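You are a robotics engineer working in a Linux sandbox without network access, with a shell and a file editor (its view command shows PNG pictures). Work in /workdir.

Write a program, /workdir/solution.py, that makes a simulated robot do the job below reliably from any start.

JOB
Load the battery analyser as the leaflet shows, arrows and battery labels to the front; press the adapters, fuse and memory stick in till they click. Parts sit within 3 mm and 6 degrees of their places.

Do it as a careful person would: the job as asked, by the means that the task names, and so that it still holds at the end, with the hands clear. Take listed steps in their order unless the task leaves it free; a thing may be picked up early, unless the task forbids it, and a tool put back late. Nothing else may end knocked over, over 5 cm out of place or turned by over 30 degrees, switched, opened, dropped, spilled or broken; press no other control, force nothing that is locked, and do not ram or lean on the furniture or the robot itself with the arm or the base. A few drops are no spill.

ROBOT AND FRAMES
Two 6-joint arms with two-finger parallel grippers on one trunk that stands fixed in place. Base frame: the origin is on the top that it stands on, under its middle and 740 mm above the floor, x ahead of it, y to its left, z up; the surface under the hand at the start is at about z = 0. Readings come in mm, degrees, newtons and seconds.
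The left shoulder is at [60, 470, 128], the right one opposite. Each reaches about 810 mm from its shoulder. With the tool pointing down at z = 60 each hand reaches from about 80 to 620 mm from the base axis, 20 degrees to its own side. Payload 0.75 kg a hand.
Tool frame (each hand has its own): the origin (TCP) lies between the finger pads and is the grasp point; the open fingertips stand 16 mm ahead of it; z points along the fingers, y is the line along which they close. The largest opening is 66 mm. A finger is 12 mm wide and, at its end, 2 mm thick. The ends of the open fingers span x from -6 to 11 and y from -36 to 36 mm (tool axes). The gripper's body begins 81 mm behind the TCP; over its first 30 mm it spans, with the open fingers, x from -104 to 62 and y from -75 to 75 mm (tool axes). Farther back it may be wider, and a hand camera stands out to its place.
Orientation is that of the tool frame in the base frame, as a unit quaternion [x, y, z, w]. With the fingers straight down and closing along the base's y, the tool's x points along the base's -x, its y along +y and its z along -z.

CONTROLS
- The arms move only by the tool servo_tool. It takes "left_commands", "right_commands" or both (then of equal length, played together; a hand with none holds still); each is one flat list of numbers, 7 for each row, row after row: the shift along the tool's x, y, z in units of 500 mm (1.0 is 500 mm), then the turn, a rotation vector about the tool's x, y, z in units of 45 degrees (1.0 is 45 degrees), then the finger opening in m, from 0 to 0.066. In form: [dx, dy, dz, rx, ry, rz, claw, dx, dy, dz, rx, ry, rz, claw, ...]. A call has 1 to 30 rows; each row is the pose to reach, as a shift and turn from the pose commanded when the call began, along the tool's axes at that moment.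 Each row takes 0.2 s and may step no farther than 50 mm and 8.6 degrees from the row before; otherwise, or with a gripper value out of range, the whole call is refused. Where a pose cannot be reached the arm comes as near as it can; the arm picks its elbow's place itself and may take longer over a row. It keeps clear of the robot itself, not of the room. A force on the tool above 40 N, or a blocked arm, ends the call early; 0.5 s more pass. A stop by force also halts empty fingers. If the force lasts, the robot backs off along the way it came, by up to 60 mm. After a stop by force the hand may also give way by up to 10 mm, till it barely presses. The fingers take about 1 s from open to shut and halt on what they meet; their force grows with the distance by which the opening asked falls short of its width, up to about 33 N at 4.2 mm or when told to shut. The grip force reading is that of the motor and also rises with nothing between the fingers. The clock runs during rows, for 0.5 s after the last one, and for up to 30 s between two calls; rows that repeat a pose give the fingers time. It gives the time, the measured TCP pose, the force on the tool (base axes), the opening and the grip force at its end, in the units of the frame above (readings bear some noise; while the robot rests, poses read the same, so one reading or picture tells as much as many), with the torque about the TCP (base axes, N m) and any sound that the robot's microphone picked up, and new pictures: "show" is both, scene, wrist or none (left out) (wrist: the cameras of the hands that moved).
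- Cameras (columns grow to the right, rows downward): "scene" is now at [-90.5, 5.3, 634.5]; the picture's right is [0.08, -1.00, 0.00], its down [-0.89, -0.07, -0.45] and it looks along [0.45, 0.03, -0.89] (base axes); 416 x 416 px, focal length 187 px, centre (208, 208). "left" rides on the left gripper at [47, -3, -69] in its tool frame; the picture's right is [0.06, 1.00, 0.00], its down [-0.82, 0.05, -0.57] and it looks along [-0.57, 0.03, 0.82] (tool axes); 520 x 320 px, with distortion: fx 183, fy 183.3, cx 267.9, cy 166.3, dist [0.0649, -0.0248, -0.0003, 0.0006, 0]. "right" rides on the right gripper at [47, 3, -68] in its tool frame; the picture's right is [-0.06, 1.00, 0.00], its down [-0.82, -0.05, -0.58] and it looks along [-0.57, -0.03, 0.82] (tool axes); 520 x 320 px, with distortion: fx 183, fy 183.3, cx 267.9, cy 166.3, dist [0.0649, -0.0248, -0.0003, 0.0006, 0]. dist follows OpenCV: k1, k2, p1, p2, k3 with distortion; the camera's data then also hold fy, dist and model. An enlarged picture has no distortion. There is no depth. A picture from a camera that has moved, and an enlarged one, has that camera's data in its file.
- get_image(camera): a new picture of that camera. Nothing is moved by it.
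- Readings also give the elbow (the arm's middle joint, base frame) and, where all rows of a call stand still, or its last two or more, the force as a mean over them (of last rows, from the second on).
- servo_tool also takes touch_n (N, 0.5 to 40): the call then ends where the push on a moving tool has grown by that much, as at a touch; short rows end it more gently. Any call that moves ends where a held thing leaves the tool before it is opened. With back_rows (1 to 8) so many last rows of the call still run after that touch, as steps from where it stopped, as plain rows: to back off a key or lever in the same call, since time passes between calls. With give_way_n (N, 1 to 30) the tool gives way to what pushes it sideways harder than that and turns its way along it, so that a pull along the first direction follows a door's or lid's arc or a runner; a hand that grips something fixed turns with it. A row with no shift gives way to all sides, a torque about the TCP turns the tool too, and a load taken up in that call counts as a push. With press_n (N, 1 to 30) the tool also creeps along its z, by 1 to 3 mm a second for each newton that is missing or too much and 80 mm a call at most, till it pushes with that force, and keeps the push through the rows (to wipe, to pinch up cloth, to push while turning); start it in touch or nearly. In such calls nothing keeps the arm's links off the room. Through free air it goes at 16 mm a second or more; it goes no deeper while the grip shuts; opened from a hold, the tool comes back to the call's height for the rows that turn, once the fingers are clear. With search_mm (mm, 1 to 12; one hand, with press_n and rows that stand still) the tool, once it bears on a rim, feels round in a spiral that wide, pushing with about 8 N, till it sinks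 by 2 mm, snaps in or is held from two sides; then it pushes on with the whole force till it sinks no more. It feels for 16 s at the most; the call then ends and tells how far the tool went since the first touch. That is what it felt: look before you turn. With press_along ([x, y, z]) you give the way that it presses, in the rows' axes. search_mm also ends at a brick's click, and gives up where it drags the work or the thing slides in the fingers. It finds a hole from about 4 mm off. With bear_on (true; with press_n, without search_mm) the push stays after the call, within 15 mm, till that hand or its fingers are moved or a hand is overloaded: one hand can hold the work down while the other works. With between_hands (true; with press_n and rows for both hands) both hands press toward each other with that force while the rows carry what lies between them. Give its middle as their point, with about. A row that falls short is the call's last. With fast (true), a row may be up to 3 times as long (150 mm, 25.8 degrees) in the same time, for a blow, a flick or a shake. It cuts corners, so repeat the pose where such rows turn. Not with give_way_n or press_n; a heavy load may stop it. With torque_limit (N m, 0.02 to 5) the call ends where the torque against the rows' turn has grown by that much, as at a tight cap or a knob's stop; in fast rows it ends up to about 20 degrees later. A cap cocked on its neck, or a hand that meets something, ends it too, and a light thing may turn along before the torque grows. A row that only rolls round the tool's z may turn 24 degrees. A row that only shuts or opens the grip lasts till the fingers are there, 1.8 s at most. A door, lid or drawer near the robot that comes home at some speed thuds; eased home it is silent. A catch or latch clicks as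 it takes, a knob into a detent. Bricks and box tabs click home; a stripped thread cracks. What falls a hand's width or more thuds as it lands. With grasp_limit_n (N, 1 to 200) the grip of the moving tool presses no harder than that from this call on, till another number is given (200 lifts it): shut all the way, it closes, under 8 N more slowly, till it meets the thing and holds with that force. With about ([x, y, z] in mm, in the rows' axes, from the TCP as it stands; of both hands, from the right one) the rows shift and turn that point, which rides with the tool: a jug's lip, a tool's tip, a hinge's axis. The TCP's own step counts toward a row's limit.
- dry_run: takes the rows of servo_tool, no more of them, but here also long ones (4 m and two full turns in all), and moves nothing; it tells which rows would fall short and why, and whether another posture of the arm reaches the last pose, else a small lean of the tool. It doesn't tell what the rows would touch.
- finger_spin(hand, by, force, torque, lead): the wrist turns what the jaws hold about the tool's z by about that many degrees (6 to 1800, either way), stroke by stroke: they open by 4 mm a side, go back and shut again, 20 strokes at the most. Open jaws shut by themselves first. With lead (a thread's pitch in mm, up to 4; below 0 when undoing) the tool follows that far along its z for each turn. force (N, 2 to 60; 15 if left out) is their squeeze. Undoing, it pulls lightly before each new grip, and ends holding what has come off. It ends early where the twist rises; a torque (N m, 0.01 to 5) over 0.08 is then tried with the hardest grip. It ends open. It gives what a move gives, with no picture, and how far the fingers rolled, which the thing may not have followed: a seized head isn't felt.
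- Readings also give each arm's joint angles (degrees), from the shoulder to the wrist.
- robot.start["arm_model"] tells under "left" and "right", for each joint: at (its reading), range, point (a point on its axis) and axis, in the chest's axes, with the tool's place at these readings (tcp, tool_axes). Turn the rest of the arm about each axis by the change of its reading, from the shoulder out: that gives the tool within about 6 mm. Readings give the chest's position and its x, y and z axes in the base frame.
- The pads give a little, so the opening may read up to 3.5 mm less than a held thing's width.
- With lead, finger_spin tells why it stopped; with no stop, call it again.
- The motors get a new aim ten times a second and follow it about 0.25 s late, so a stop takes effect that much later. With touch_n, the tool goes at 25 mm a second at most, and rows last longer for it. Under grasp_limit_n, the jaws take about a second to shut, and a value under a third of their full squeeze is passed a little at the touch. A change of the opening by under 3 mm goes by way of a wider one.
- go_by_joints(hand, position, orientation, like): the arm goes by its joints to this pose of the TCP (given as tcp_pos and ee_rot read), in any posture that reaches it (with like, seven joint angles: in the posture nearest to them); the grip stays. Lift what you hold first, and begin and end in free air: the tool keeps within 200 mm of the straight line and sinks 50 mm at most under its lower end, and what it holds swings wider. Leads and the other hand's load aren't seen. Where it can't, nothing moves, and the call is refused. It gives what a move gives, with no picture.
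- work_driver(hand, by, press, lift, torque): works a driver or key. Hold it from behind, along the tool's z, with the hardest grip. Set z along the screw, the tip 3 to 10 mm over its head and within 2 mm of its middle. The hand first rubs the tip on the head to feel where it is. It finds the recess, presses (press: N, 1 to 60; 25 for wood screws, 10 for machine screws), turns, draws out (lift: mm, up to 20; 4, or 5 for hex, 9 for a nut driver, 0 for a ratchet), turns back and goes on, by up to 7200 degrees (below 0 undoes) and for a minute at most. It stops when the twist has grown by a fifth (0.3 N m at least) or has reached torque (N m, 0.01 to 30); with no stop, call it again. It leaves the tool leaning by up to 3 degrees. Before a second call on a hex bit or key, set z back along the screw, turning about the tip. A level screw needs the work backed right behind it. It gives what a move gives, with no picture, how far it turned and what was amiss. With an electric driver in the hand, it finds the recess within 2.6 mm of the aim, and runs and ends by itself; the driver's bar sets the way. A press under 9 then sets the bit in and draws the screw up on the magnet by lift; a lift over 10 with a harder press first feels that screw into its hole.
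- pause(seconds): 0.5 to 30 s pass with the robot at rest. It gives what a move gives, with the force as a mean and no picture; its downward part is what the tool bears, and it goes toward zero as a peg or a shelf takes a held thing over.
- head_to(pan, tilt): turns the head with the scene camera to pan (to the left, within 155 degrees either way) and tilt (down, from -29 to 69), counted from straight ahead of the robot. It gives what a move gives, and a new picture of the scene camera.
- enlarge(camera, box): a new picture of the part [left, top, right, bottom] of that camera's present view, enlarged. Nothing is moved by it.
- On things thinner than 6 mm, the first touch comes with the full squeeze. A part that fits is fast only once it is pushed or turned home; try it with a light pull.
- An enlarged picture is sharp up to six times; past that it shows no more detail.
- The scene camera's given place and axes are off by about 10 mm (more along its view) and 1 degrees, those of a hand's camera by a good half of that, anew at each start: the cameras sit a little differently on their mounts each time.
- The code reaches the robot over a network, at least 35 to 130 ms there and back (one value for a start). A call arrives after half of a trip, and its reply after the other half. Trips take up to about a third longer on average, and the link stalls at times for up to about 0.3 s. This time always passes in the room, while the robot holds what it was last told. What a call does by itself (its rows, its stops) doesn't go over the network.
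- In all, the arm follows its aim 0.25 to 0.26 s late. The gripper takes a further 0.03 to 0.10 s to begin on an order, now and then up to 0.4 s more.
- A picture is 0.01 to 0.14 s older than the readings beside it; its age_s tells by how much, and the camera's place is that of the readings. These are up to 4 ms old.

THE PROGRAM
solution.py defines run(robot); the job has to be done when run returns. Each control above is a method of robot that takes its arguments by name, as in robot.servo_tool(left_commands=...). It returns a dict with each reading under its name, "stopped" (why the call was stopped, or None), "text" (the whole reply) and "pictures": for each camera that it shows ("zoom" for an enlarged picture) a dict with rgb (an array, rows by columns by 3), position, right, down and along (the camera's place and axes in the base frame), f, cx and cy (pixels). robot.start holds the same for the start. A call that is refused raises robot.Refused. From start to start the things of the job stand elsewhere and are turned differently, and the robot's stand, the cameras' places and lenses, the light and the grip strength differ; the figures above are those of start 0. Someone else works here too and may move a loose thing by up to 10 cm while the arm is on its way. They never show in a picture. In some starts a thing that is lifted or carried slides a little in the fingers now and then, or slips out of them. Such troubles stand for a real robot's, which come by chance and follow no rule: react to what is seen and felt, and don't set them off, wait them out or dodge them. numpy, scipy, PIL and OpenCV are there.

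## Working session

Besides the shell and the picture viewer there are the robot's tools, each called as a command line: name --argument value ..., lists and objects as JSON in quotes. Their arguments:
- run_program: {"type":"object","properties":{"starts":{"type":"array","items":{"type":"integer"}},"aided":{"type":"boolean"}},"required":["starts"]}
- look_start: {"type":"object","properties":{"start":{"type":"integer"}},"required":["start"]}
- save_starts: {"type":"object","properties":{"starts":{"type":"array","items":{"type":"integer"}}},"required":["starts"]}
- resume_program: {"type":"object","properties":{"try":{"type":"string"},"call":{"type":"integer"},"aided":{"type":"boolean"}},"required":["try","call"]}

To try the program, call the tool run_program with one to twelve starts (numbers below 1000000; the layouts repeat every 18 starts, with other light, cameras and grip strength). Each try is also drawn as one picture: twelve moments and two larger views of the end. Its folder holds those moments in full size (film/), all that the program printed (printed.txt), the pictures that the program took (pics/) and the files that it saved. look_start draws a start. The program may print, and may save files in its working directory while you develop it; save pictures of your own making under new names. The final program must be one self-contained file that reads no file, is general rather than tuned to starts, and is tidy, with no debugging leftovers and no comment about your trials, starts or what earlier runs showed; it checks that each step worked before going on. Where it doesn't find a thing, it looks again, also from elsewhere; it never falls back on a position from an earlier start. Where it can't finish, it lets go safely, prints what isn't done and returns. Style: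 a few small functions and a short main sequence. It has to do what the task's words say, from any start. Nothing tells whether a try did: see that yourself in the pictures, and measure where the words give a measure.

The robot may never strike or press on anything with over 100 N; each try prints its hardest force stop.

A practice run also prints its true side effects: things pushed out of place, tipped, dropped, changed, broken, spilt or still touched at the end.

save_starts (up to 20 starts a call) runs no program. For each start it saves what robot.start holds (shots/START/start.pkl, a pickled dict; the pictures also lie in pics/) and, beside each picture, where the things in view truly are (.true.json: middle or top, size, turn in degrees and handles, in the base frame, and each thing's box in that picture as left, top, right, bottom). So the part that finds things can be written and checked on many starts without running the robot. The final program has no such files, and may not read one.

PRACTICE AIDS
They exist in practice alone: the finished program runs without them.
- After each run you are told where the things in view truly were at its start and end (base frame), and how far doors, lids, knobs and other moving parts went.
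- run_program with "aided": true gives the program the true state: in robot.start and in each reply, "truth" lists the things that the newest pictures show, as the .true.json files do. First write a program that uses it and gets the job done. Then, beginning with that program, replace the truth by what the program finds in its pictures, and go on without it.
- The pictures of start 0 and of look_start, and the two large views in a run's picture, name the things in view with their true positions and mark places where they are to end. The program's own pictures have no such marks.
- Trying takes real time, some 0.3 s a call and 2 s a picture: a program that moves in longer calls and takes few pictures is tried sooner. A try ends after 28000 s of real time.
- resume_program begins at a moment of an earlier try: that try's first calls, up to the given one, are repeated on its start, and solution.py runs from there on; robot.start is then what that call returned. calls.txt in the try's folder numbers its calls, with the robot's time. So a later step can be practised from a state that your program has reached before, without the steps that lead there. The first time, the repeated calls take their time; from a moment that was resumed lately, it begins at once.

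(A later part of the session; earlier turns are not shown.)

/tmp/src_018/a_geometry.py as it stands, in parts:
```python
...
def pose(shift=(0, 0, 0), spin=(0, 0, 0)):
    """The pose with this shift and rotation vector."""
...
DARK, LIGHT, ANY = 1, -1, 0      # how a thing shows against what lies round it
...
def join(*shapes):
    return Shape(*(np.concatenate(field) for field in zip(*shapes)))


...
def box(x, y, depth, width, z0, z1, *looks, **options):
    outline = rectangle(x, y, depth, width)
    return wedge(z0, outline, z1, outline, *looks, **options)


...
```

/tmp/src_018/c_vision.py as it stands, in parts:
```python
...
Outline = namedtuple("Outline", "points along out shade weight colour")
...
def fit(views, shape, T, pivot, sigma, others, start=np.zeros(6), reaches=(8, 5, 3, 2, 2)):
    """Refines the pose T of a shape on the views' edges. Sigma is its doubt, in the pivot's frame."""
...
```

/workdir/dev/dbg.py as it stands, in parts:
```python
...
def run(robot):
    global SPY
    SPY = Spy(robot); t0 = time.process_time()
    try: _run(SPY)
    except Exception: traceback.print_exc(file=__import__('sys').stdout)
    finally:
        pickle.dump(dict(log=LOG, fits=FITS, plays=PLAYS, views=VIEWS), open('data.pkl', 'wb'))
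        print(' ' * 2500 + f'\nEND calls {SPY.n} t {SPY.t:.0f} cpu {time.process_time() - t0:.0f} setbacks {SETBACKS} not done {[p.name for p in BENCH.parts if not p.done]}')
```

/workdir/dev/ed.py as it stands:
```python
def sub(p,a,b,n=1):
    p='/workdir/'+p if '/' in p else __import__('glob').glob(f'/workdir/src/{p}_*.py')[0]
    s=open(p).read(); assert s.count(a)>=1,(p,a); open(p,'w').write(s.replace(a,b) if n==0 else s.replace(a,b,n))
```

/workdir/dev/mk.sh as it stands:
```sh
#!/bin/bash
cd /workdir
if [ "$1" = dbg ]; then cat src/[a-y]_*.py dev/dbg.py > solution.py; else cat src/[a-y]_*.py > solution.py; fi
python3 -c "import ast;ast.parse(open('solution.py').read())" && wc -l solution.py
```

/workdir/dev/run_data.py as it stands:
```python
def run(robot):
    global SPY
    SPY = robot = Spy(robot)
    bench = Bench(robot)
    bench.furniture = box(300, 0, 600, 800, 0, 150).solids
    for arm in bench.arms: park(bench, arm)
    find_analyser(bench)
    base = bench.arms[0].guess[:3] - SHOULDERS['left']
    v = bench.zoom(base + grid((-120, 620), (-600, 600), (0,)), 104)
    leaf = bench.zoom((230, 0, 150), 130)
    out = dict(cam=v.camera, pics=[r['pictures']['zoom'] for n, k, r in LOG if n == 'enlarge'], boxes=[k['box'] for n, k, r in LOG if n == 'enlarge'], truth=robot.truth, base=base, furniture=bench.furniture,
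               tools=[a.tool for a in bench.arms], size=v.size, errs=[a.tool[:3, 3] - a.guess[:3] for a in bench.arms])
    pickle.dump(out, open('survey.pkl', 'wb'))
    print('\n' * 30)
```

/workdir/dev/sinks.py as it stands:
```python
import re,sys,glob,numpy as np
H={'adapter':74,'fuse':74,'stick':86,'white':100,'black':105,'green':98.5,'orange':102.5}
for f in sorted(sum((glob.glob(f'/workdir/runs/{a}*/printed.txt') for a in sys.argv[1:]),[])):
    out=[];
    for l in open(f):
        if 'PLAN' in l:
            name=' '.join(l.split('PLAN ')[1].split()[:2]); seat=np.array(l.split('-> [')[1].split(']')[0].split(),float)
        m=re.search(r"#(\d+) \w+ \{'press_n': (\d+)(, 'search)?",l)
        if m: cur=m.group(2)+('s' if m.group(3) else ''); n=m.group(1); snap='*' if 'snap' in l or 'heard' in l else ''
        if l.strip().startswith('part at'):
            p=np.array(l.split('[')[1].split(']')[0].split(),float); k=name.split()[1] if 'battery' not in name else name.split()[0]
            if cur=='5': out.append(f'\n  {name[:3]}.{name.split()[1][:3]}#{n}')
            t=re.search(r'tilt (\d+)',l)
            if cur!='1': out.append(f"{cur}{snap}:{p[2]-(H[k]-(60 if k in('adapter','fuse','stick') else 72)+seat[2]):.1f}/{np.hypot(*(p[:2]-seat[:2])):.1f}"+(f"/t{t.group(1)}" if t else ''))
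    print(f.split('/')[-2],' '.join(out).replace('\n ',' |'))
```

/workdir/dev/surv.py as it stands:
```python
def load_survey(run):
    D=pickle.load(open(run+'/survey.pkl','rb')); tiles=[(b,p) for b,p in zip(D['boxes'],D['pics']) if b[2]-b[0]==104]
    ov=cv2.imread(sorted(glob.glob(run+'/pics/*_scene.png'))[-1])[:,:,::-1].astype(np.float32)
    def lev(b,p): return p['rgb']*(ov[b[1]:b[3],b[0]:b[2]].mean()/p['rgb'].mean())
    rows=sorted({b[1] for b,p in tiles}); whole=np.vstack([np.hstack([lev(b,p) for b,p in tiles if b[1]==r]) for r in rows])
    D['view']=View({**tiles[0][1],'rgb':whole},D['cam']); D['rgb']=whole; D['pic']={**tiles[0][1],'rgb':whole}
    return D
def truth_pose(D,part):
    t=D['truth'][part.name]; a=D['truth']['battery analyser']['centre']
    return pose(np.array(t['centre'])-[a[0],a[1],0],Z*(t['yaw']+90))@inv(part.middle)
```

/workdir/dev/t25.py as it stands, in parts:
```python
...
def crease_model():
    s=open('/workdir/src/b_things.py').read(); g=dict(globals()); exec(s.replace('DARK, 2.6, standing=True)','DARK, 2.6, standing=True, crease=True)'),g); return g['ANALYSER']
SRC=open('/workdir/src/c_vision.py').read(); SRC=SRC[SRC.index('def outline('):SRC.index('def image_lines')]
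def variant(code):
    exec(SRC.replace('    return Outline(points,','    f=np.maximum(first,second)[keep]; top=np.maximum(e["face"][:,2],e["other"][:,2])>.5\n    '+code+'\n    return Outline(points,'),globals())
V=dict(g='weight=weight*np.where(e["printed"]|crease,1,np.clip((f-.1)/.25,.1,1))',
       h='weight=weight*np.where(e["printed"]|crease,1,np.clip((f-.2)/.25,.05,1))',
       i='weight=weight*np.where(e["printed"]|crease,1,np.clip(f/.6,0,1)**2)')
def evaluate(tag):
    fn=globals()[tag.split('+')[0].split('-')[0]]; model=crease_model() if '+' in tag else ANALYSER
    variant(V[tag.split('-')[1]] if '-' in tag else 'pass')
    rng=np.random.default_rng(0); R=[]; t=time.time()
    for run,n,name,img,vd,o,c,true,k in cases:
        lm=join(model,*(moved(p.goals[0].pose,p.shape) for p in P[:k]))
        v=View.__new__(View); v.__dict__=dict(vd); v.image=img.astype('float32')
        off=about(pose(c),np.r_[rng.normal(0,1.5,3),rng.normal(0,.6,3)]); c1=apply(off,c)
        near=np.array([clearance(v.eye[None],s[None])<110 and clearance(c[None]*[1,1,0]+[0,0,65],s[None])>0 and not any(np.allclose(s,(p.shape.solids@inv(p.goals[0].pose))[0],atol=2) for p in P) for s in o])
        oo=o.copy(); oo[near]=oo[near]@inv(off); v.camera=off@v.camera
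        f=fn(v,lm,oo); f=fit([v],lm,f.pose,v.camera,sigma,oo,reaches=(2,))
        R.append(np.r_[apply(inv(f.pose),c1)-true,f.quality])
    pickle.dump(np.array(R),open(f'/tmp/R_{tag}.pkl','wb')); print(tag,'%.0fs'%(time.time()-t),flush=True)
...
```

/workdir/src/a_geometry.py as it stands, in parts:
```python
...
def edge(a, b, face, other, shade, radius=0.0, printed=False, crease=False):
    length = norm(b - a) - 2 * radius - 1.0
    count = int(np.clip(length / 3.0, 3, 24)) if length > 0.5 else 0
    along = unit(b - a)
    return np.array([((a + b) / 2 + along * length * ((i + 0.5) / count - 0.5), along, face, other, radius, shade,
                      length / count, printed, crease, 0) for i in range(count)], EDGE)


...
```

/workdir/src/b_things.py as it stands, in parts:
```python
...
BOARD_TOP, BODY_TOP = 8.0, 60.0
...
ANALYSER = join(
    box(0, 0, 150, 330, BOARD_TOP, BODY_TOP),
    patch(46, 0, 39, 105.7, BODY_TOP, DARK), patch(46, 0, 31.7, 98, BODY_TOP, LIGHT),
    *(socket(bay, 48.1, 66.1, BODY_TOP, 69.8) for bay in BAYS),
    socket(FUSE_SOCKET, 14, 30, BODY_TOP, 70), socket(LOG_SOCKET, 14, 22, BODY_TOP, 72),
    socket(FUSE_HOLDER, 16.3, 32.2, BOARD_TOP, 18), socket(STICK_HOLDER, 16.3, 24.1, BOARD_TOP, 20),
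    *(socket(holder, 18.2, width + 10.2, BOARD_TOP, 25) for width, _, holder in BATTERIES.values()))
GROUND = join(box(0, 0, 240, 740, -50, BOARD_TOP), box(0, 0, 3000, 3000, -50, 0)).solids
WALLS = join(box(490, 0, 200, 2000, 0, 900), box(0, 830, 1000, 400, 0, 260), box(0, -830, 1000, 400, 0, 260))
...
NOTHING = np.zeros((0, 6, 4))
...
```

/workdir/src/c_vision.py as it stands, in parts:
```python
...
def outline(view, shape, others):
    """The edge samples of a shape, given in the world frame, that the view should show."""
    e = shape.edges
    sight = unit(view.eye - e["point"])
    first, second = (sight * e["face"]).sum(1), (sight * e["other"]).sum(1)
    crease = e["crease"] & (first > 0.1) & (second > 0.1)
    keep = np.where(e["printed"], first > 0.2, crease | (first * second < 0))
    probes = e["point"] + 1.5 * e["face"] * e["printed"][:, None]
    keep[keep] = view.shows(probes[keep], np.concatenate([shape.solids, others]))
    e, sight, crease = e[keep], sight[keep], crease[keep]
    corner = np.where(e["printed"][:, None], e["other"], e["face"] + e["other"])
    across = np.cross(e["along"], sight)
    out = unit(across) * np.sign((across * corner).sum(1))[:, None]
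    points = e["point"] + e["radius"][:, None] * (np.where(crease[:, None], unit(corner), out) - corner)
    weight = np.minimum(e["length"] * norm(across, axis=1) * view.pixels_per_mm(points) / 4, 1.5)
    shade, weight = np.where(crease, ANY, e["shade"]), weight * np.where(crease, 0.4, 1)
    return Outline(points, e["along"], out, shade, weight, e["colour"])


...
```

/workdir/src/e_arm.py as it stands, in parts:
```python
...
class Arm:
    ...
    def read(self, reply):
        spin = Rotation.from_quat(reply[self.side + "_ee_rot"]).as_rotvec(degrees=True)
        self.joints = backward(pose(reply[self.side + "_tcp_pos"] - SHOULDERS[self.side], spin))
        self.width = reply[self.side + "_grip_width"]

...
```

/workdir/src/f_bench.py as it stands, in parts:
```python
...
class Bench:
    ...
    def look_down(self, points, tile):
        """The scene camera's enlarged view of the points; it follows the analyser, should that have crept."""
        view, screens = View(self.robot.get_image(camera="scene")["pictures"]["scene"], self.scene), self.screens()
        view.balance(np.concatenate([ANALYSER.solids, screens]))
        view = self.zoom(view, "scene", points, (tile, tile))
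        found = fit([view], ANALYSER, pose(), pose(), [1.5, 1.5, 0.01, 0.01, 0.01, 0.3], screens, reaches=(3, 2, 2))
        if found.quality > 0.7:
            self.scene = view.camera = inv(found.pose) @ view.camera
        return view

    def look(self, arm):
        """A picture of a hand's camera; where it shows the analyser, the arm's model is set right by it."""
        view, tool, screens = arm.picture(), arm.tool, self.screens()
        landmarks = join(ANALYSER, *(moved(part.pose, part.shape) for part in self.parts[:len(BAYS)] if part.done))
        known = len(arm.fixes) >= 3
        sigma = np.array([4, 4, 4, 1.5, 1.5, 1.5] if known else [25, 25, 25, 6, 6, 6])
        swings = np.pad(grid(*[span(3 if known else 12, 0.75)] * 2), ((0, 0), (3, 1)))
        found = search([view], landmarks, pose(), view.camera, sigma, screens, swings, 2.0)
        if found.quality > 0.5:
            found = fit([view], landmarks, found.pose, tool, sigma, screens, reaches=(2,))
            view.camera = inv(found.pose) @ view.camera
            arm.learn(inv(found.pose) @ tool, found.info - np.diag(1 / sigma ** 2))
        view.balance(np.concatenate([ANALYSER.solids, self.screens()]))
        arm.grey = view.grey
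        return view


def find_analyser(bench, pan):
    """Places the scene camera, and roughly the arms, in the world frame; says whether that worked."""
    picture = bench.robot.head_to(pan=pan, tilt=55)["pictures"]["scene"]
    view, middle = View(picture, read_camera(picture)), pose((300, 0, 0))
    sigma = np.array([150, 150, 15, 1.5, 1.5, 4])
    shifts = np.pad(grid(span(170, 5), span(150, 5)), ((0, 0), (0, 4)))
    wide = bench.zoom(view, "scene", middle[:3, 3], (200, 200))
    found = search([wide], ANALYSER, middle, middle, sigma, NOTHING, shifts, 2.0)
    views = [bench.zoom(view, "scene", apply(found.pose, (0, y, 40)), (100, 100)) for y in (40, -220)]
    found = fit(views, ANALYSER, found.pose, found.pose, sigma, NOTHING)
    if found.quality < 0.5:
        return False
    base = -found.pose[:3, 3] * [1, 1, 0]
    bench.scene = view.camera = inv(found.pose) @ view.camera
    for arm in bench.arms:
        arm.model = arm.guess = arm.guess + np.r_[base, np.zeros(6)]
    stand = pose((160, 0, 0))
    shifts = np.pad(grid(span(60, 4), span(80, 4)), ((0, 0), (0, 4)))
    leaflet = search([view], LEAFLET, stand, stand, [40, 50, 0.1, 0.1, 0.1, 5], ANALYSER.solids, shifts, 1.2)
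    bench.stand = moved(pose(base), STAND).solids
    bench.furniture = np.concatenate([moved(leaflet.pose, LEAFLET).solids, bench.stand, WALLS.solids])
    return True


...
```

```bash
cd /workdir; python3 - <<'E'
exec(open('/workdir/dev/ed.py').read())
sub('a','count = int(np.clip(length / 3.0, 3, 24)) if length > 0.5 else 0','count = int(np.clip(length / 3.0, 3, max(24, length / 9))) if length > 0.5 else 0')
sub('dev/t25.py',"model=crease_model() if '+' in tag else ANALYSER","model=join(ANALYSER,box(0,0,150,330,8,60,ANY,4.7),box(0,0,240,740,0,8,ANY,1.8)) if '+' in tag else ANALYSER")
E
export OMP_NUM_THREADS=1; (python3 dev/t25.py A+ A+-i & python3 dev/t25.py A+-g Ef+; wait); python3 dev/t25.py r A A+ A+-g A+-i Ef+
```

```text
A+-g 125s
A+ 126s
A+-i 100s
Ef+ 138s
A adapters rms [0.56 1.47 0.72] ['8_15:79 2.8', '8_15:89 3.0', '8_15:196 2.3', '8_15:213 3.1', '8_17:57 10.0', '1_4:181 3.1', '1_4:200 2.8']
A rms [0.87 1.29 1.38] q 0.822 >2.2: 26
A+ adapters rms [0.47 0.62 0.43] ['8_15:196 2.2', '1_4:181 2.9']
A+ rms [0.57 0.96 1.41] q 0.833 >2.2: 16
A+-g adapters rms [0.44 0.77 0.43] ['7_0:75 2.0', '8_15:213 3.0', '8_4:61 2.3', '1_4:62 2.2', '1_4:181 2.9']
A+-g rms [0.55 1.02 1.42] q 0.836 >2.2: 18
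A+-i adapters rms [0.44 0.77 0.5 ] ['7_0:75 2.0', '8_4:61 4.1', '1_4:181 2.9']
A+-i rms [0.56 1.04 1.43] q 0.836 >2.2: 16
Ef+ adapters rms [0.45 0.81 0.42] ['8_15:196 2.2', '8_15:207 2.9', '8_15:213 3.1', '1_4:181 2.9', '1_4:188 3.0']
Ef+ rms [0.56 1.01 1.41] q 0.833 >2.2: 19
```

```bash
cd /workdir; python3 - <<'E'
exec(open('/workdir/dev/ed.py').read())
sub('dev/t25.py','''def variant(code):
''','''def variant(code):
    if code in 'jk':
        s=SRC.replace('    keep = np.where','    glare = (e["shade"] == DARK) & ~e["printed"] & (np.minimum(first, second) > 0.05) & (np.minimum(first, second) < 0.35)\\n    crease |= glare\\n    keep = np.where')
        s=s.replace('np.where(crease, ANY, e["shade"]), weight * np.where(crease, 0.4, 1)','e["shade"], weight * np.where(crease, %s, 1)'%('0.4' if code=='k' else 'np.where(e["shade"]==DARK,1,.4)'))
        return exec(s,globals())
''')
sub('dev/t25.py',"V=dict(","V=dict(j='j',k='k',")
E
export OMP_NUM_THREADS=1; (python3 dev/t25.py A+-j Ef+-j & python3 dev/t25.py A+-k D+; wait); python3 dev/t25.py r A+ A+-j A+-k Ef+-j D+
```

```text
A+-k 91s
A+-j 93s
Ef+-j 112s
D+ 135s
A+ adapters rms [0.47 0.62 0.43] ['8_15:196 2.2', '1_4:181 2.9']
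A+ rms [0.57 0.96 1.41] q 0.833 >2.2: 16
A+-j adapters rms [0.44 0.6  0.67] ['8_15:207 2.0', '1_4:181 1.9']
A+-j rms [0.56 0.95 1.45] q 0.798 >2.2: 14
A+-k adapters rms [0.47 0.71 0.43] ['8_15:79 4.0', '1_4:181 2.9']
A+-k rms [0.57 0.98 1.41] q 0.817 >2.2: 16
Ef+-j adapters rms [0.45 0.71 0.43] ['8_15:207 2.0', '1_4:181 2.9', '1_4:188 2.0']
Ef+-j rms [0.56 0.98 1.41] q 0.798 >2.2: 15
D+ adapters rms [0.47 0.61 0.43] ['8_15:196 2.2', '1_4:181 2.9']
D+ rms [0.57 0.95 1.41] q 0.834 >2.2: 16
```

```bash
cd /workdir; python3 - <<'E'
exec(open('/workdir/dev/ed.py').read())
sub('b','    box(0, 0, 150, 330, BOARD_TOP, BODY_TOP),\n','    box(0, 0, 150, 330, BOARD_TOP, BODY_TOP, ANY, 4.7),\n')
sub('b','GROUND = join(','LANDMARKS = join(ANALYSER, box(0, 0, 240, 740, 0, BOARD_TOP, ANY, 1.8))\nGROUND = join(')
sub('c','''    crease = e["crease"] & (first > 0.1) & (second > 0.1)
''','''    slant = np.minimum(first, second)
    glare = (e["shade"] == DARK) & ~e["printed"] & (slant > 0.05) & (slant < 0.35)      # a dark wall may shine
    crease = e["crease"] & (slant > 0.1) | glare
''')
sub('c','''    shade, weight = np.where(crease, ANY, e["shade"]), weight * np.where(crease, 0.4, 1)
    return Outline(points, e["along"], out, shade, weight, e["colour"])
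''','''    return Outline(points, e["along"], out, e["shade"], weight * np.where(crease & e["crease"], 0.4, 1), e["colour"])
''')
sub('f','found = fit([view], ANALYSER, pose(), pose(), [1.5','found = fit([view], LANDMARKS, pose(), pose(), [1.5')
sub('f','landmarks = join(ANALYSER, *','landmarks = join(LANDMARKS, *')
sub('f','found = fit(views, ANALYSER, found.pose, found.pose, sigma, NOTHING)','found = fit(views, LANDMARKS, found.pose, found.pose, sigma, NOTHING)')
E
grep -n "DARK" src/d_*; cat dev/t6.py | head -40
```

```text
60:FINGER = join(wedge(-19.5, (-13.8, 16, 3.5, 17.6), 16, (-1, 9, 0, 1.55), DARK, gap=5.0),
exec(open('/workdir/dev/lib.py').read()); exec(open('/workdir/dev/surv.py').read())
class B(Bench):
    def __init__(s,D):
        s.parts=leaflet_steps(); s.arms=[]; s.base=D['base']; s.furniture=np.concatenate([D['furniture'][:1],moved(pose(s.base),STAND).solids])
_best=Sighting.best
ims=[]
for run in sys.argv[1:]:
    D=load_survey(run); v=D['view']; b=B(D); v.balance(ANALYSER.solids)
    for p in [b.parts[i] for i in (4,5,6,7,9,0,1,2,3,8)]:
        t=time.time(); Q=[]
        def best(s,*a,**k):
            f=_best(s,*a,**k); Q.append((round(f.quality,2),round(evidence(f)),*s.colours(f.pose,pose()[None])[:,0].round(2))); return f
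        Sighting.best=best
        if p.holder and not p.reversible: f=Sighting(p,[v],np.concatenate([ANALYSER.solids,b.things()])).best([p.holder.pose],np.array([2,2,1,2,2,3]),np.zeros((1,6)))
        else:
            recognise(b,p,v); f=None if p.pose is None else _best(sighting_of(b,p,[v]),[p.pose],np.full(6,.01),np.zeros((1,6)))
        if f is None: print(run,p.name,'NONE'); continue
        p.pose=f.pose; T=truth_pose(D,p); e=(f.pose@p.middle-T@p.middle)[:3,3]; tilt=np.degrees(np.arccos(f.pose[2,2])); yaw=np.degrees(np.arctan2(*(inv(T)@f.pose)[1::-1,1]))-90
        yaw=(yaw+180)%360-180; tt=D['truth'][p.name]['tilt']
        bad=norm(e)>8 or abs(tilt-tt)>8 or (abs(yaw)>8 and not(p.reversible and abs(yaw)>172)) or f.quality<.55
        if bad or p.reversible or 'grey' in p.name: print(run[-7:],p.name,'e',e.round(),'tilt %.0f/%d yaw %.0f'%(tilt,tt,yaw),np.array(Q[::-2][::-1]).tolist(),'%.1fs'%(time.time()-t),'BAD'*int(bad))
        if bad: ims.append(cv2.resize(crop(draw(v,moved(f.pose,p.shape),ANALYSER.solids,3),v,(f.pose@p.middle)[:3,3],45,3),(300,300)))
if ims: mont(ims[:18],'view/a.png',6)
```

```bash
cd /workdir; python3 - <<'E'
exec(open('/workdir/dev/ed.py').read())
sub('c','(e["shade"] == DARK) & ~e["printed"] & (slant','(e["shade"] == DARK) & (e["radius"] > 0) & (slant')
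sub('dev/dbg.py',"print(' ' * 2500 + f'\\nEND","print('\\n' * 30 + f'END")
E
dev/mk.sh dbg
```

```text
1486 solution.py
```

run_program --starts '[15]' --aided true

```text
start 15: the program ran to its end; ended at 641 s after 507 calls; force stops 0; side effects: none; picture: runs/022_start15/film.png
truly, at the start (base frame, mm): white battery middle [217.0, -234.0, 36.0], turned -90.0 degrees; black battery middle [142.0, -319.0, 41.0], turned -90.0 degrees; green battery middle [217.0, -319.0, 35.0], turned -90.0 degrees; orange battery middle [142.0, -234.0, 39.0], turned -90.0 degrees; blue adapter middle [113.0, 321.0, 22.0], turned 5.0 degrees; red adapter middle [221.0, 424.0, 14.0], turned 126.0 degrees; yellow adapter middle [358.0, 320.0, 18.0], turned -78.0 degrees; grey adapter middle [81.0, 173.0, 19.0], turned 171.0 degrees; memory stick middle [292.0, -234.0, 34.0], turned -90.0 degrees; blade fuse middle [331.0, -315.0, 22.0], turned -64.0 degrees; analyser leaflet middle [476.0, 22.0, 133.0], turned -92.0 degrees; battery analyser middle [217.0, 1.0, 40.0], turned -90.0 degrees; analyser board middle [217.0, 1.0, 12.0], turned -90.0 degrees
truly, at the end (base frame, mm): white battery middle [195.0, 113.0, 100.0], turned -90.0 degrees; black battery middle [195.0, 38.0, 105.0], turned -90.0 degrees; green battery middle [195.0, -37.0, 98.0], turned -90.0 degrees; orange battery middle [195.0, -112.0, 102.0], turned -90.0 degrees; blue adapter middle [195.0, 113.0, 74.0], turned -90.0 degrees; red adapter middle [195.0, 38.0, 74.0], turned -90.0 degrees; yellow adapter middle [195.0, -37.0, 74.0], turned -90.0 degrees; grey adapter middle [195.0, -112.0, 74.0], turned -90.0 degrees; memory stick middle [265.0, -134.0, 86.0], turned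 -90.0 degrees; blade fuse middle [265.0, -84.0, 74.0], turned 90.0 degrees
.  60.   0.   0.   0.] z [0.0, 0.17, -0.98] q [ 59.  14.  98.   8.  60. -31.]
 #451 in_hand a0.82 .78/50 b.71/52 .24/65 .24/65 .77/50 [ 48.  -85.  101.4  -0.3   0.3   0.2] true [ 48. -84. 102. 180.] tilt 1 w 7.9
   settle x2 [ 0.2  0.  -1. ]
 #457 in_hand a0.82 .82/49 b.83/49 [ 48.  -85.   87.3   0.    0.   -0.1] true [ 48. -84.  87. 179.] tilt 1 w 7.9
   #458 right {'press_n': 5} F [0.0, -1.0, 10.2] w 7.9  []
      part at [ 47.7 -85.6  79.2   0.1  -0.2  -0.1] true [ 48. -84.  80. 180.] tilt 1
   #459 right {'press_n': 20} F [-2.2, -7.8, 22.3] w 7.9  ['heard: snap']
      part at [ 48.  -85.5  73.1   0.7  -0.4  -0.1] true [ 48. -84.  74. 180.] tilt 0
   #460 right {'press_n': 1} F [-1.8, -4.6, -1.3] w 7.9  []
      part at [ 47.8 -85.5  73.3   0.3  -0.1  -0. ] true [ 48. -84.  74. 180.] tilt 0
 #464 look_at a0.80 .84/45 [ 47.6 -85.1  74.    0.2  -0.2  -0.2] true [ 48. -84.  74. 180.] tilt 0
#464 t=592 PLAN memory stick right w 9.0 z [0.0, 0.17, -0.98] -> [  48. -135.   60.    0.    0.    0.] z [0.0, 0.17, -0.98] q [ 54.   5. 106.   9.  62. -36.]
 #467 look_at a0.77 .84/38 [  74.9 -234.9   34.    -0.3    0.4   -0.2] true [  75. -234.   34.    0.] tilt 0
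 #472 look_at a0.75 .90/43 [  74.9 -235.    34.    -0.4    0.2   -0.2] true [  75. -234.   34.    0.] tilt 0
#476 t=610 PLAN memory stick right w 8.9 z [-0.01, 0.16, -0.99] -> [  48. -135.   60.    0.    0.    0.] z [0.0, 0.17, -0.98] q [ 54.   5. 106.   9.  62. -36.]
 #483 in_hand a0.73 .72/65 b.73/64 [  46.8 -134.1  114.4   -0.4   -0.1   -0.2] true [  47. -133.  116.    0.] tilt 0 w 7.9
   settle x2 [-0.1  0.2 -1.5]
 #489 in_hand a0.75 .72/63 b.73/65 [  47.9 -134.4  100.8   -0.2    0.    -0.1] true [  48. -134.  102.    0.] tilt 1 w 7.9
   #490 right {'press_n': 5} F [-1.6, -2.4, 8.3] w 7.9  []
      part at [  47.8 -134.7   89.6   -0.1    0.1   -0.2] true [  48. -135.   91.    0.] tilt 0
   #491 right {'press_n': 20} F [-1.5, -3.2, 21.5] w 7.7  ['heard: snap']
      part at [  48.7 -132.9   83.5    0.8   -0.2   -0.4] true [  49. -135.   86.    0.] tilt 2
   #492 right {'press_n': 1} F [-2.2, -3.3, -1.2] w 7.8  []
      part at [  47.9 -133.3   84.     0.3    0.1   -0.4] true [  48. -135.   86.    0.] tilt 2
 #496 look_at a0.79 .85/39 [  47.6 -134.6   86.2   -0.5   -0.1   -0.2] true [  48. -135.   86.    0.] tilt 1
#507 t=640 survey .67/53 .71/51 .79/61 .81/54 .70/46 .74/66 .65/40 .72/57 .89/22 .63/16
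the analyser is loaded






























END calls 507 t 640 cpu 128 setbacks [] not done []
```

```bash
cd /workdir; python3 - <<'E'
exec(open('/workdir/dev/ed.py').read())
sub('dev/dbg.py',"print('\\n' * 30 + f'END","print(' ' * 2000 + f'\\nEND")
E
dev/mk.sh dbg; python3 dev/sinks.py 022
```

```text
1486 solution.py
022_start15  | blu.ada#86 5:9.1/0.9/t0 9s*:3.6/0.7/t1  | red.ada#122 5:5.6/0.1/t0 20*:0.0/0.1/t0  | yel.ada#154 5:5.4/0.4/t0 20*:-0.1/0.6/t0  | gre.ada#194 5:4.9/1.0/t1 20*:-0.2/0.7/t0  | whi.bat#270 5:-0.7/1.0/t1  | bla.bat#329 5:0.5/0.7/t1  | gre.bat#384 5:-0.6/0.8/t1  | ora.bat#423 5:-0.3/0.3/t0  | bla.fus#458 5:5.2/0.7/t1 20*:-0.9/0.5/t0  | mem.sti#490 5:3.6/0.4/t0 20*:-2.5/2.2/t2
```

run_program --starts '[14,17,1,13,2,0]' --aided true

```text
start 14: the program ran to its end; ended at 906 s after 971 calls; force stops 0; side effects: none; picture: runs/023_start14/film.png
truly, at the start (base frame, mm): white battery middle [367.0, -184.0, 36.0], turned -90.0 degrees; black battery middle [292.0, -269.0, 41.0], turned -90.0 degrees; green battery middle [367.0, -269.0, 35.0], turned -90.0 degrees; orange battery middle [292.0, -184.0, 39.0], turned -90.0 degrees; blue adapter middle [276.0, 448.0, 18.0], turned 17.0 degrees; red adapter middle [430.0, 385.0, 22.0], turned -37.0 degrees; yellow adapter middle [93.0, 115.0, 14.0], turned -116.0 degrees; grey adapter middle [465.0, 266.0, 22.0], turned 100.0 degrees; memory stick middle [442.0, -184.0, 34.0], turned -90.0 degrees; blade fuse middle [508.0, -228.0, 5.0], turned -108.0 degrees; battery analyser middle [367.0, 51.0, 40.0], turned -90.0 degrees; analyser board middle [367.0, 51.0, 12.0], turned -90.0 degrees; analyser leaflet middle [610.0, 45.0, 133.0], turned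 -90.0 degrees
truly, at the end (base frame, mm): white battery middle [345.0, 163.0, 100.0], turned -90.0 degrees; black battery middle [345.0, 88.0, 105.0], turned -90.0 degrees; green battery middle [345.0, 13.0, 99.0], turned -90.0 degrees; orange battery middle [346.0, -62.0, 102.0], turned -90.0 degrees; blue adapter middle [345.0, 163.0, 74.0], turned -90.0 degrees; red adapter middle [346.0, 88.0, 74.0], turned -90.0 degrees; yellow adapter middle [346.0, 13.0, 74.0], turned -90.0 degrees; grey adapter middle [346.0, -62.0, 74.0], turned -90.0 degrees; memory stick middle [416.0, -84.0, 86.0], turned -90.0 degrees; blade fuse middle [416.0, -35.0, 74.0], turned -90.0 degrees; battery analyser middle [368.0, 50.0, 40.0], turned -90.0 degrees
true [  48. -134.   86.    0.] tilt 1
   #955 right {'press_n': 1} F [-8.9, -8.9, 3.4] w 8.0  []
      part at [  48.4 -134.8   83.5    0.5   -0.6    0.3] true [  48. -134.   86.    0.] tilt 2
 #959 look_at a0.78 .90/26 [  48.  -134.2   85.8   -0.4   -0.1   -0.1] true [  48. -134.   86.    0.] tilt 1
#971 t=905 survey .67/62 .74/58 .86/70 .80/60 .66/59 .73/82 .77/50 .77/70 .93/27 .59/22
the analyser is loaded
                                                                                                                                                                                                                                                                                                                                                                                                                                                                                                                                                                                                                                                                                                                                                                                                                                                                                                                                                                                                                                                                                                                                                                                                                                                                           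                                                                                                                                                                                                                                                                                                                                                                                                                                                                                                                                                                                                                                                                                                                                                                                                     
END calls 971 t 905 cpu 224 setbacks ['#505 it is not where it was seen'] not done []

start 17: the program ran to its end; ended at 668 s after 536 calls; force stops 0; side effects: none; picture: runs/023_start17/film.png
truly, at the start (base frame, mm): white battery middle [217.0, -234.0, 36.0], turned -90.0 degrees; black battery middle [142.0, -319.0, 41.0], turned -90.0 degrees; green battery middle [217.0, -319.0, 35.0], turned -90.0 degrees; orange battery middle [142.0, -234.0, 39.0], turned -90.0 degrees; blue adapter middle [290.0, 211.0, 22.0], turned 103.0 degrees; red adapter middle [194.0, 293.0, 22.0], turned 71.0 degrees; yellow adapter middle [70.0, 153.0, 18.0], turned 155.0 degrees; grey adapter middle [325.0, 381.0, 20.0], turned -148.0 degrees; memory stick middle [292.0, -234.0, 34.0], turned -90.0 degrees; blade fuse middle [370.0, -306.0, 15.0], turned -174.0 degrees; battery analyser middle [217.0, 1.0, 40.0], turned -90.0 degrees; analyser leaflet middle [464.0, -27.0, 133.0],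 turned -94.0 degrees; analyser board middle [217.0, 1.0, 12.0], turned -90.0 degrees
truly, at the end (base frame, mm): white battery middle [195.0, 114.0, 100.0], turned -90.0 degrees; black battery middle [196.0, 39.0, 105.0], turned -90.0 degrees; green battery middle [195.0, -36.0, 98.0], turned -90.0 degrees; orange battery middle [196.0, -111.0, 103.0], turned -90.0 degrees; blue adapter middle [195.0, 113.0, 74.0], turned -90.0 degrees; red adapter middle [195.0, 38.0, 74.0], turned -90.0 degrees; yellow adapter middle [195.0, -37.0, 74.0], turned -90.0 degrees; grey adapter middle [196.0, -112.0, 74.0], turned -90.0 degrees; memory stick middle [265.0, -133.0, 86.0], turned -90.0 degrees; blade fuse middle [266.0, -84.0, 74.0], turned -90.0 degrees
32.1   84.2    1.1   -0.8   -0. ] true [  49. -134.   86.    0.] tilt 4
   #521 right {'press_n': 1} F [-2.1, -3.2, 0.1] w 8.0  []
      part at [  47.5 -132.7   84.3    0.5   -0.3    0.1] true [  48. -134.   86.    0.] tilt 4
 #525 look_at a0.79 .85/29 [  47.7 -134.2   85.9    0.2   -0.7    0. ] true [  48. -134.   86.    0.] tilt 3
#536 t=667 survey .69/57 .70/53 .78/55 .77/57 .77/49 .80/69 .69/42 .77/60 .91/23 .57/17
the analyser is loaded
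                                                                                                                                                                                                                                                                                                                                                                                                                                                                                                                                                                                                                                                                                                                                                                                                                                                                                                                                                                                                                                                                                                                                                                                                                                                                                                                                                                                                                                                                                                                                                                                                                                                                                                                                                                                                                                                                                                                                                                                                                                                                                
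END calls 536 t 667 cpu 154 setbacks [] not done []

start 1: the program ran to its end; ended at 1339 s after 825 calls; force stops 0; side effects: none; picture: runs/023_start1/film.png
truly, at the start (base frame, mm): white battery middle [267.0, -184.0, 36.0], turned -90.0 degrees; black battery middle [192.0, -269.0, 41.0], turned -90.0 degrees; green battery middle [267.0, -269.0, 35.0], turned -90.0 degrees; orange battery middle [192.0, -184.0, 39.0], turned -90.0 degrees; blue adapter middle [288.0, 361.0, 22.0], turned 33.0 degrees; red adapter middle [18.0, 270.0, 14.0], turned -68.0 degrees; yellow adapter middle [240.0, 476.0, 14.0], turned 154.0 degrees; grey adapter middle [392.0, 393.0, 21.0], turned 34.0 degrees; memory stick middle [342.0, -184.0, 34.0], turned -90.0 degrees; blade fuse middle [423.0, -340.0, 14.0], turned -161.0 degrees; battery analyser middle [267.0, 51.0, 40.0], turned -90.0 degrees; analyser leaflet middle [522.0, 32.0, 133.0], turned -92.0 degrees; analyser board middle [267.0, 51.0, 12.0], turned -90.0 degrees
truly, at the end (base frame, mm): white battery middle [241.0, 164.0, 100.0], turned -95.0 degrees; black battery middle [235.0, 91.0, 105.0], turned -95.0 degrees; green battery middle [228.0, 15.0, 99.0], turned -95.0 degrees; orange battery middle [222.0, -59.0, 103.0], turned -95.0 degrees; blue adapter middle [241.0, 165.0, 74.0], turned -95.0 degrees; red adapter middle [235.0, 90.0, 74.0], turned -95.0 degrees; yellow adapter middle [228.0, 15.0, 74.0], turned -95.0 degrees; grey adapter middle [221.0, -60.0, 74.0], turned -95.0 degrees; memory stick middle [342.0, -182.0, 34.0], turned -90.0 degrees; blade fuse middle [56.0, -158.0, 14.0], turned -60.0 degrees; battery analyser middle [253.0, 51.0, 40.0],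 turned -95.0 degrees
   14.   30.] tilt 0
not done: blade fuse, memory stick
                                                                                                                                                                                                                                                                                                                                                                                                                                                                                                                                                                                                                                                                                                                                                                                                                                                                                                                                                                                                                                                                                                                                                                                                                                                                                                                                                                                                                                                                                                                                                                                                                                                                                                                                                                                                                                                                                                                                                                                                                                                                                
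END calls 825 t 1339 cpu 175 setbacks ['#383 it does not go home', '#411 it does not go home', '#435 it does not go home', '#456 it does not go home', '#485 it does not go home', '#506 it does not go home', '#562 it does not go home', '#581 it does not go home', '#644 it does not go home', '#674 it does not go home', '#693 it does not go home', '#756 it does not go home', '#796 it does not go home'] not done ['blade fuse', 'memory stick']

start 13: the program ran to its end; ended at 574 s after 402 calls; force stops 0; side effects: none; picture: runs/023_start13/film.png
truly, at the start (base frame, mm): white battery middle [367.0, -184.0, 36.0], turned -90.0 degrees; black battery middle [292.0, -269.0, 41.0], turned -90.0 degrees; green battery middle [367.0, -269.0, 35.0], turned -90.0 degrees; orange battery middle [292.0, -184.0, 39.0], turned -90.0 degrees; blue adapter middle [239.0, 210.0, 20.0], turned 2.0 degrees; red adapter middle [228.0, 359.0, 19.0], turned -64.0 degrees; yellow adapter middle [362.0, 276.0, 22.0], turned -66.0 degrees; grey adapter middle [454.0, 313.0, 22.0], turned -152.0 degrees; memory stick middle [442.0, -184.0, 34.0], turned -90.0 degrees; blade fuse middle [484.0, -16.0, 22.0], turned -54.0 degrees; battery analyser middle [367.0, 51.0, 40.0], turned -90.0 degrees; analyser board middle [367.0, 51.0, 12.0], turned -90.0 degrees; analyser leaflet middle [613.0, 76.0, 133.0], turned -91.0 degrees
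truly, at the end (base frame, mm): white battery middle [345.0, 163.0, 100.0], turned -90.0 degrees; black battery middle [345.0, 88.0, 105.0], turned -90.0 degrees; green battery middle [345.0, 13.0, 99.0], turned -90.0 degrees; orange battery middle [346.0, -61.0, 102.0], turned -90.0 degrees; blue adapter middle [345.0, 163.0, 74.0], turned -90.0 degrees; red adapter middle [346.0, 88.0, 74.0], turned -90.0 degrees; yellow adapter middle [346.0, 13.0, 74.0], turned -90.0 degrees; grey adapter middle [346.0, -62.0, 74.0], turned -90.0 degrees; memory stick middle [416.0, -83.0, 86.0], turned -89.0 degrees; blade fuse middle [416.0, -34.0, 74.0], turned -90.0 degrees; battery analyser middle [368.0, 51.0, 40.0], turned -90.0 degrees
4.1   83.3    1.7   -1.4    0. ] true [  48. -134.   86.    0.] tilt 2
   #386 right {'press_n': 1} F [-8.6, -10.3, 2.9] w 8.1  []
      part at [  48.9 -133.9   83.5    1.1   -0.9    0.1] true [  48. -134.   86.    1.] tilt 2
 #390 look_at a0.78 .78/29 [  47.9 -134.3   85.8    0.1   -0.4   -0.2] true [  48. -134.   86.    1.] tilt 2
#402 t=572 survey .69/50 .78/48 .86/56 .78/48 .69/47 .74/65 .73/41 .75/58 .94/22 .58/17
the analyser is loaded
                                                                                                                                                                                                                                                                                                                                                                                                                                                                                                                                                                                                                                                                                                                                                                                                                                                                                                                                                                                                                                                                                                                                                                                                                                                        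                                                                                                                                                                                                                                                                                                                                                                                                                                                                                                                                                                                                                                                                                                                                                                                                                        
END calls 402 t 572 cpu 105 setbacks [] not done []

start 2: the program ran to its end; ended at 732 s after 630 calls; force stops 0; side effects: none; picture: runs/023_start2/film.png
truly, at the start (base frame, mm): white battery middle [367.0, -184.0, 36.0], turned -90.0 degrees; black battery middle [292.0, -269.0, 41.0], turned -90.0 degrees; green battery middle [367.0, -269.0, 35.0], turned -90.0 degrees; orange battery middle [292.0, -184.0, 39.0], turned -90.0 degrees; blue adapter middle [196.0, 458.0, 14.0], turned 136.0 degrees; red adapter middle [362.0, 340.0, 22.0], turned 120.0 degrees; yellow adapter middle [422.0, 490.0, 14.0], turned -173.0 degrees; grey adapter middle [220.0, 218.0, 18.0], turned -147.0 degrees; memory stick middle [442.0, -184.0, 34.0], turned -90.0 degrees; blade fuse middle [160.0, -18.0, 14.0], turned 135.0 degrees; battery analyser middle [367.0, 51.0, 40.0], turned -90.0 degrees; analyser board middle [367.0, 51.0, 12.0], turned -90.0 degrees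; analyser leaflet middle [612.0, 33.0, 133.0], turned -89.0 degrees
truly, at the end (base frame, mm): white battery middle [346.0, 164.0, 100.0], turned -90.0 degrees; black battery middle [346.0, 89.0, 105.0], turned -90.0 degrees; green battery middle [346.0, 14.0, 99.0], turned -90.0 degrees; orange battery middle [346.0, -61.0, 102.0], turned -90.0 degrees; blue adapter middle [346.0, 164.0, 74.0], turned -90.0 degrees; red adapter middle [346.0, 89.0, 74.0], turned -90.0 degrees; yellow adapter middle [346.0, 14.0, 74.0], turned -90.0 degrees; grey adapter middle [346.0, -61.0, 74.0], turned -89.0 degrees; memory stick middle [416.0, -83.0, 86.0], turned -90.0 degrees; blade fuse middle [416.0, -34.0, 74.0], turned -91.0 degrees; battery analyser middle [368.0, 51.0, 40.0], turned -90.0 degrees
true [  48. -134.   86.    0.] tilt 2
   #614 right {'press_n': 1} F [-8.3, -9.9, 3.1] w 8.0  []
      part at [  48.3 -133.7   83.9    0.5   -1.4   -0.1] true [  48. -134.   86.    0.] tilt 3
 #618 look_at a0.78 .83/30 [  47.8 -134.1   85.9   -0.1   -0.5    0.1] true [  48. -134.   86.    0.] tilt 2
#630 t=731 survey .66/61 .72/58 .87/68 .80/59 .69/57 .73/82 .67/50 .77/67 .86/26 .61/21
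the analyser is loaded
                                                                                                                                                                                                                                                                                                                                                                                                                                                                                                                                                                                                                                                                                                                                                                                                                                                                                                                                                                                                                                                                                                                                                                                                                                                                                                                                                                                                                                                                                                                                                                                                                                                                                                                                                                                                                                                                                                                                                                                                                                                                                
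END calls 630 t 731 cpu 141 setbacks ['#180 it is not where it was seen'] not done []

start 0: the program ran to its end; ended at 787 s after 677 calls; force stops 0; side effects: none; picture: runs/023_start0/film.png
truly, at the start (base frame, mm): white battery middle [317.0, -234.0, 36.0], turned -90.0 degrees; black battery middle [242.0, -319.0, 41.0], turned -90.0 degrees; green battery middle [317.0, -319.0, 35.0], turned -90.0 degrees; orange battery middle [242.0, -234.0, 39.0], turned -90.0 degrees; blue adapter middle [86.0, 76.0, 14.0], turned 77.0 degrees; red adapter middle [247.0, 254.0, 22.0], turned -40.0 degrees; yellow adapter middle [194.0, 357.0, 22.0], turned -142.0 degrees; grey adapter middle [310.0, 425.0, 14.0], turned -169.0 degrees; memory stick middle [392.0, -234.0, 34.0], turned -90.0 degrees; blade fuse middle [464.0, -331.0, 5.0], turned -92.0 degrees; battery analyser middle [317.0, 1.0, 40.0], turned -90.0 degrees; analyser board middle [317.0, 1.0, 12.0], turned -90.0 degrees; analyser leaflet middle [556.0, 27.0, 133.0], turned -92.0 degrees
truly, at the end (base frame, mm): white battery middle [296.0, 114.0, 100.0], turned -89.0 degrees; black battery middle [296.0, 39.0, 105.0], turned -90.0 degrees; green battery middle [296.0, -36.0, 98.0], turned -90.0 degrees; orange battery middle [296.0, -111.0, 102.0], turned -90.0 degrees; blue adapter middle [296.0, 114.0, 74.0], turned -90.0 degrees; red adapter middle [296.0, 39.0, 74.0], turned -90.0 degrees; yellow adapter middle [296.0, -36.0, 74.0], turned -90.0 degrees; grey adapter middle [296.0, -111.0, 74.0], turned -90.0 degrees; memory stick middle [366.0, -133.0, 86.0], turned -90.0 degrees; blade fuse middle [366.0, -84.0, 74.0], turned -90.0 degrees
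true [  48. -134.   86.    0.] tilt 2
   #662 right {'press_n': 1} F [-4.6, -4.1, 2.7] w 7.8  []
      part at [  48.3 -133.9   84.4    0.3   -0.2   -0. ] true [  48. -134.   86.    0.] tilt 2
 #666 look_at a0.78 .80/25 [  47.9 -134.2   85.9   -0.3    0.     0.2] true [  48. -134.   86.    0.] tilt 2
#677 t=787 survey .68/59 .71/56 .81/56 .80/59 .69/54 .74/76 .64/46 .74/65 .66/26 .57/19
the analyser is loaded
                                                                                                                                                                                                                                                                                                                                                                                                                                                                                                                                                                                                                                                                                                                                                                                                                                                                                                                                                                                                                                                                                                                                                                                                                                                                                                                                                                                                                                                                                                                                                                                                                                                                                                                                                                                                                                                                                                                                                                                                                                                                   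             
END calls 677 t 787 cpu 159 setbacks ['#272 it is not where it was seen'] not done []
```

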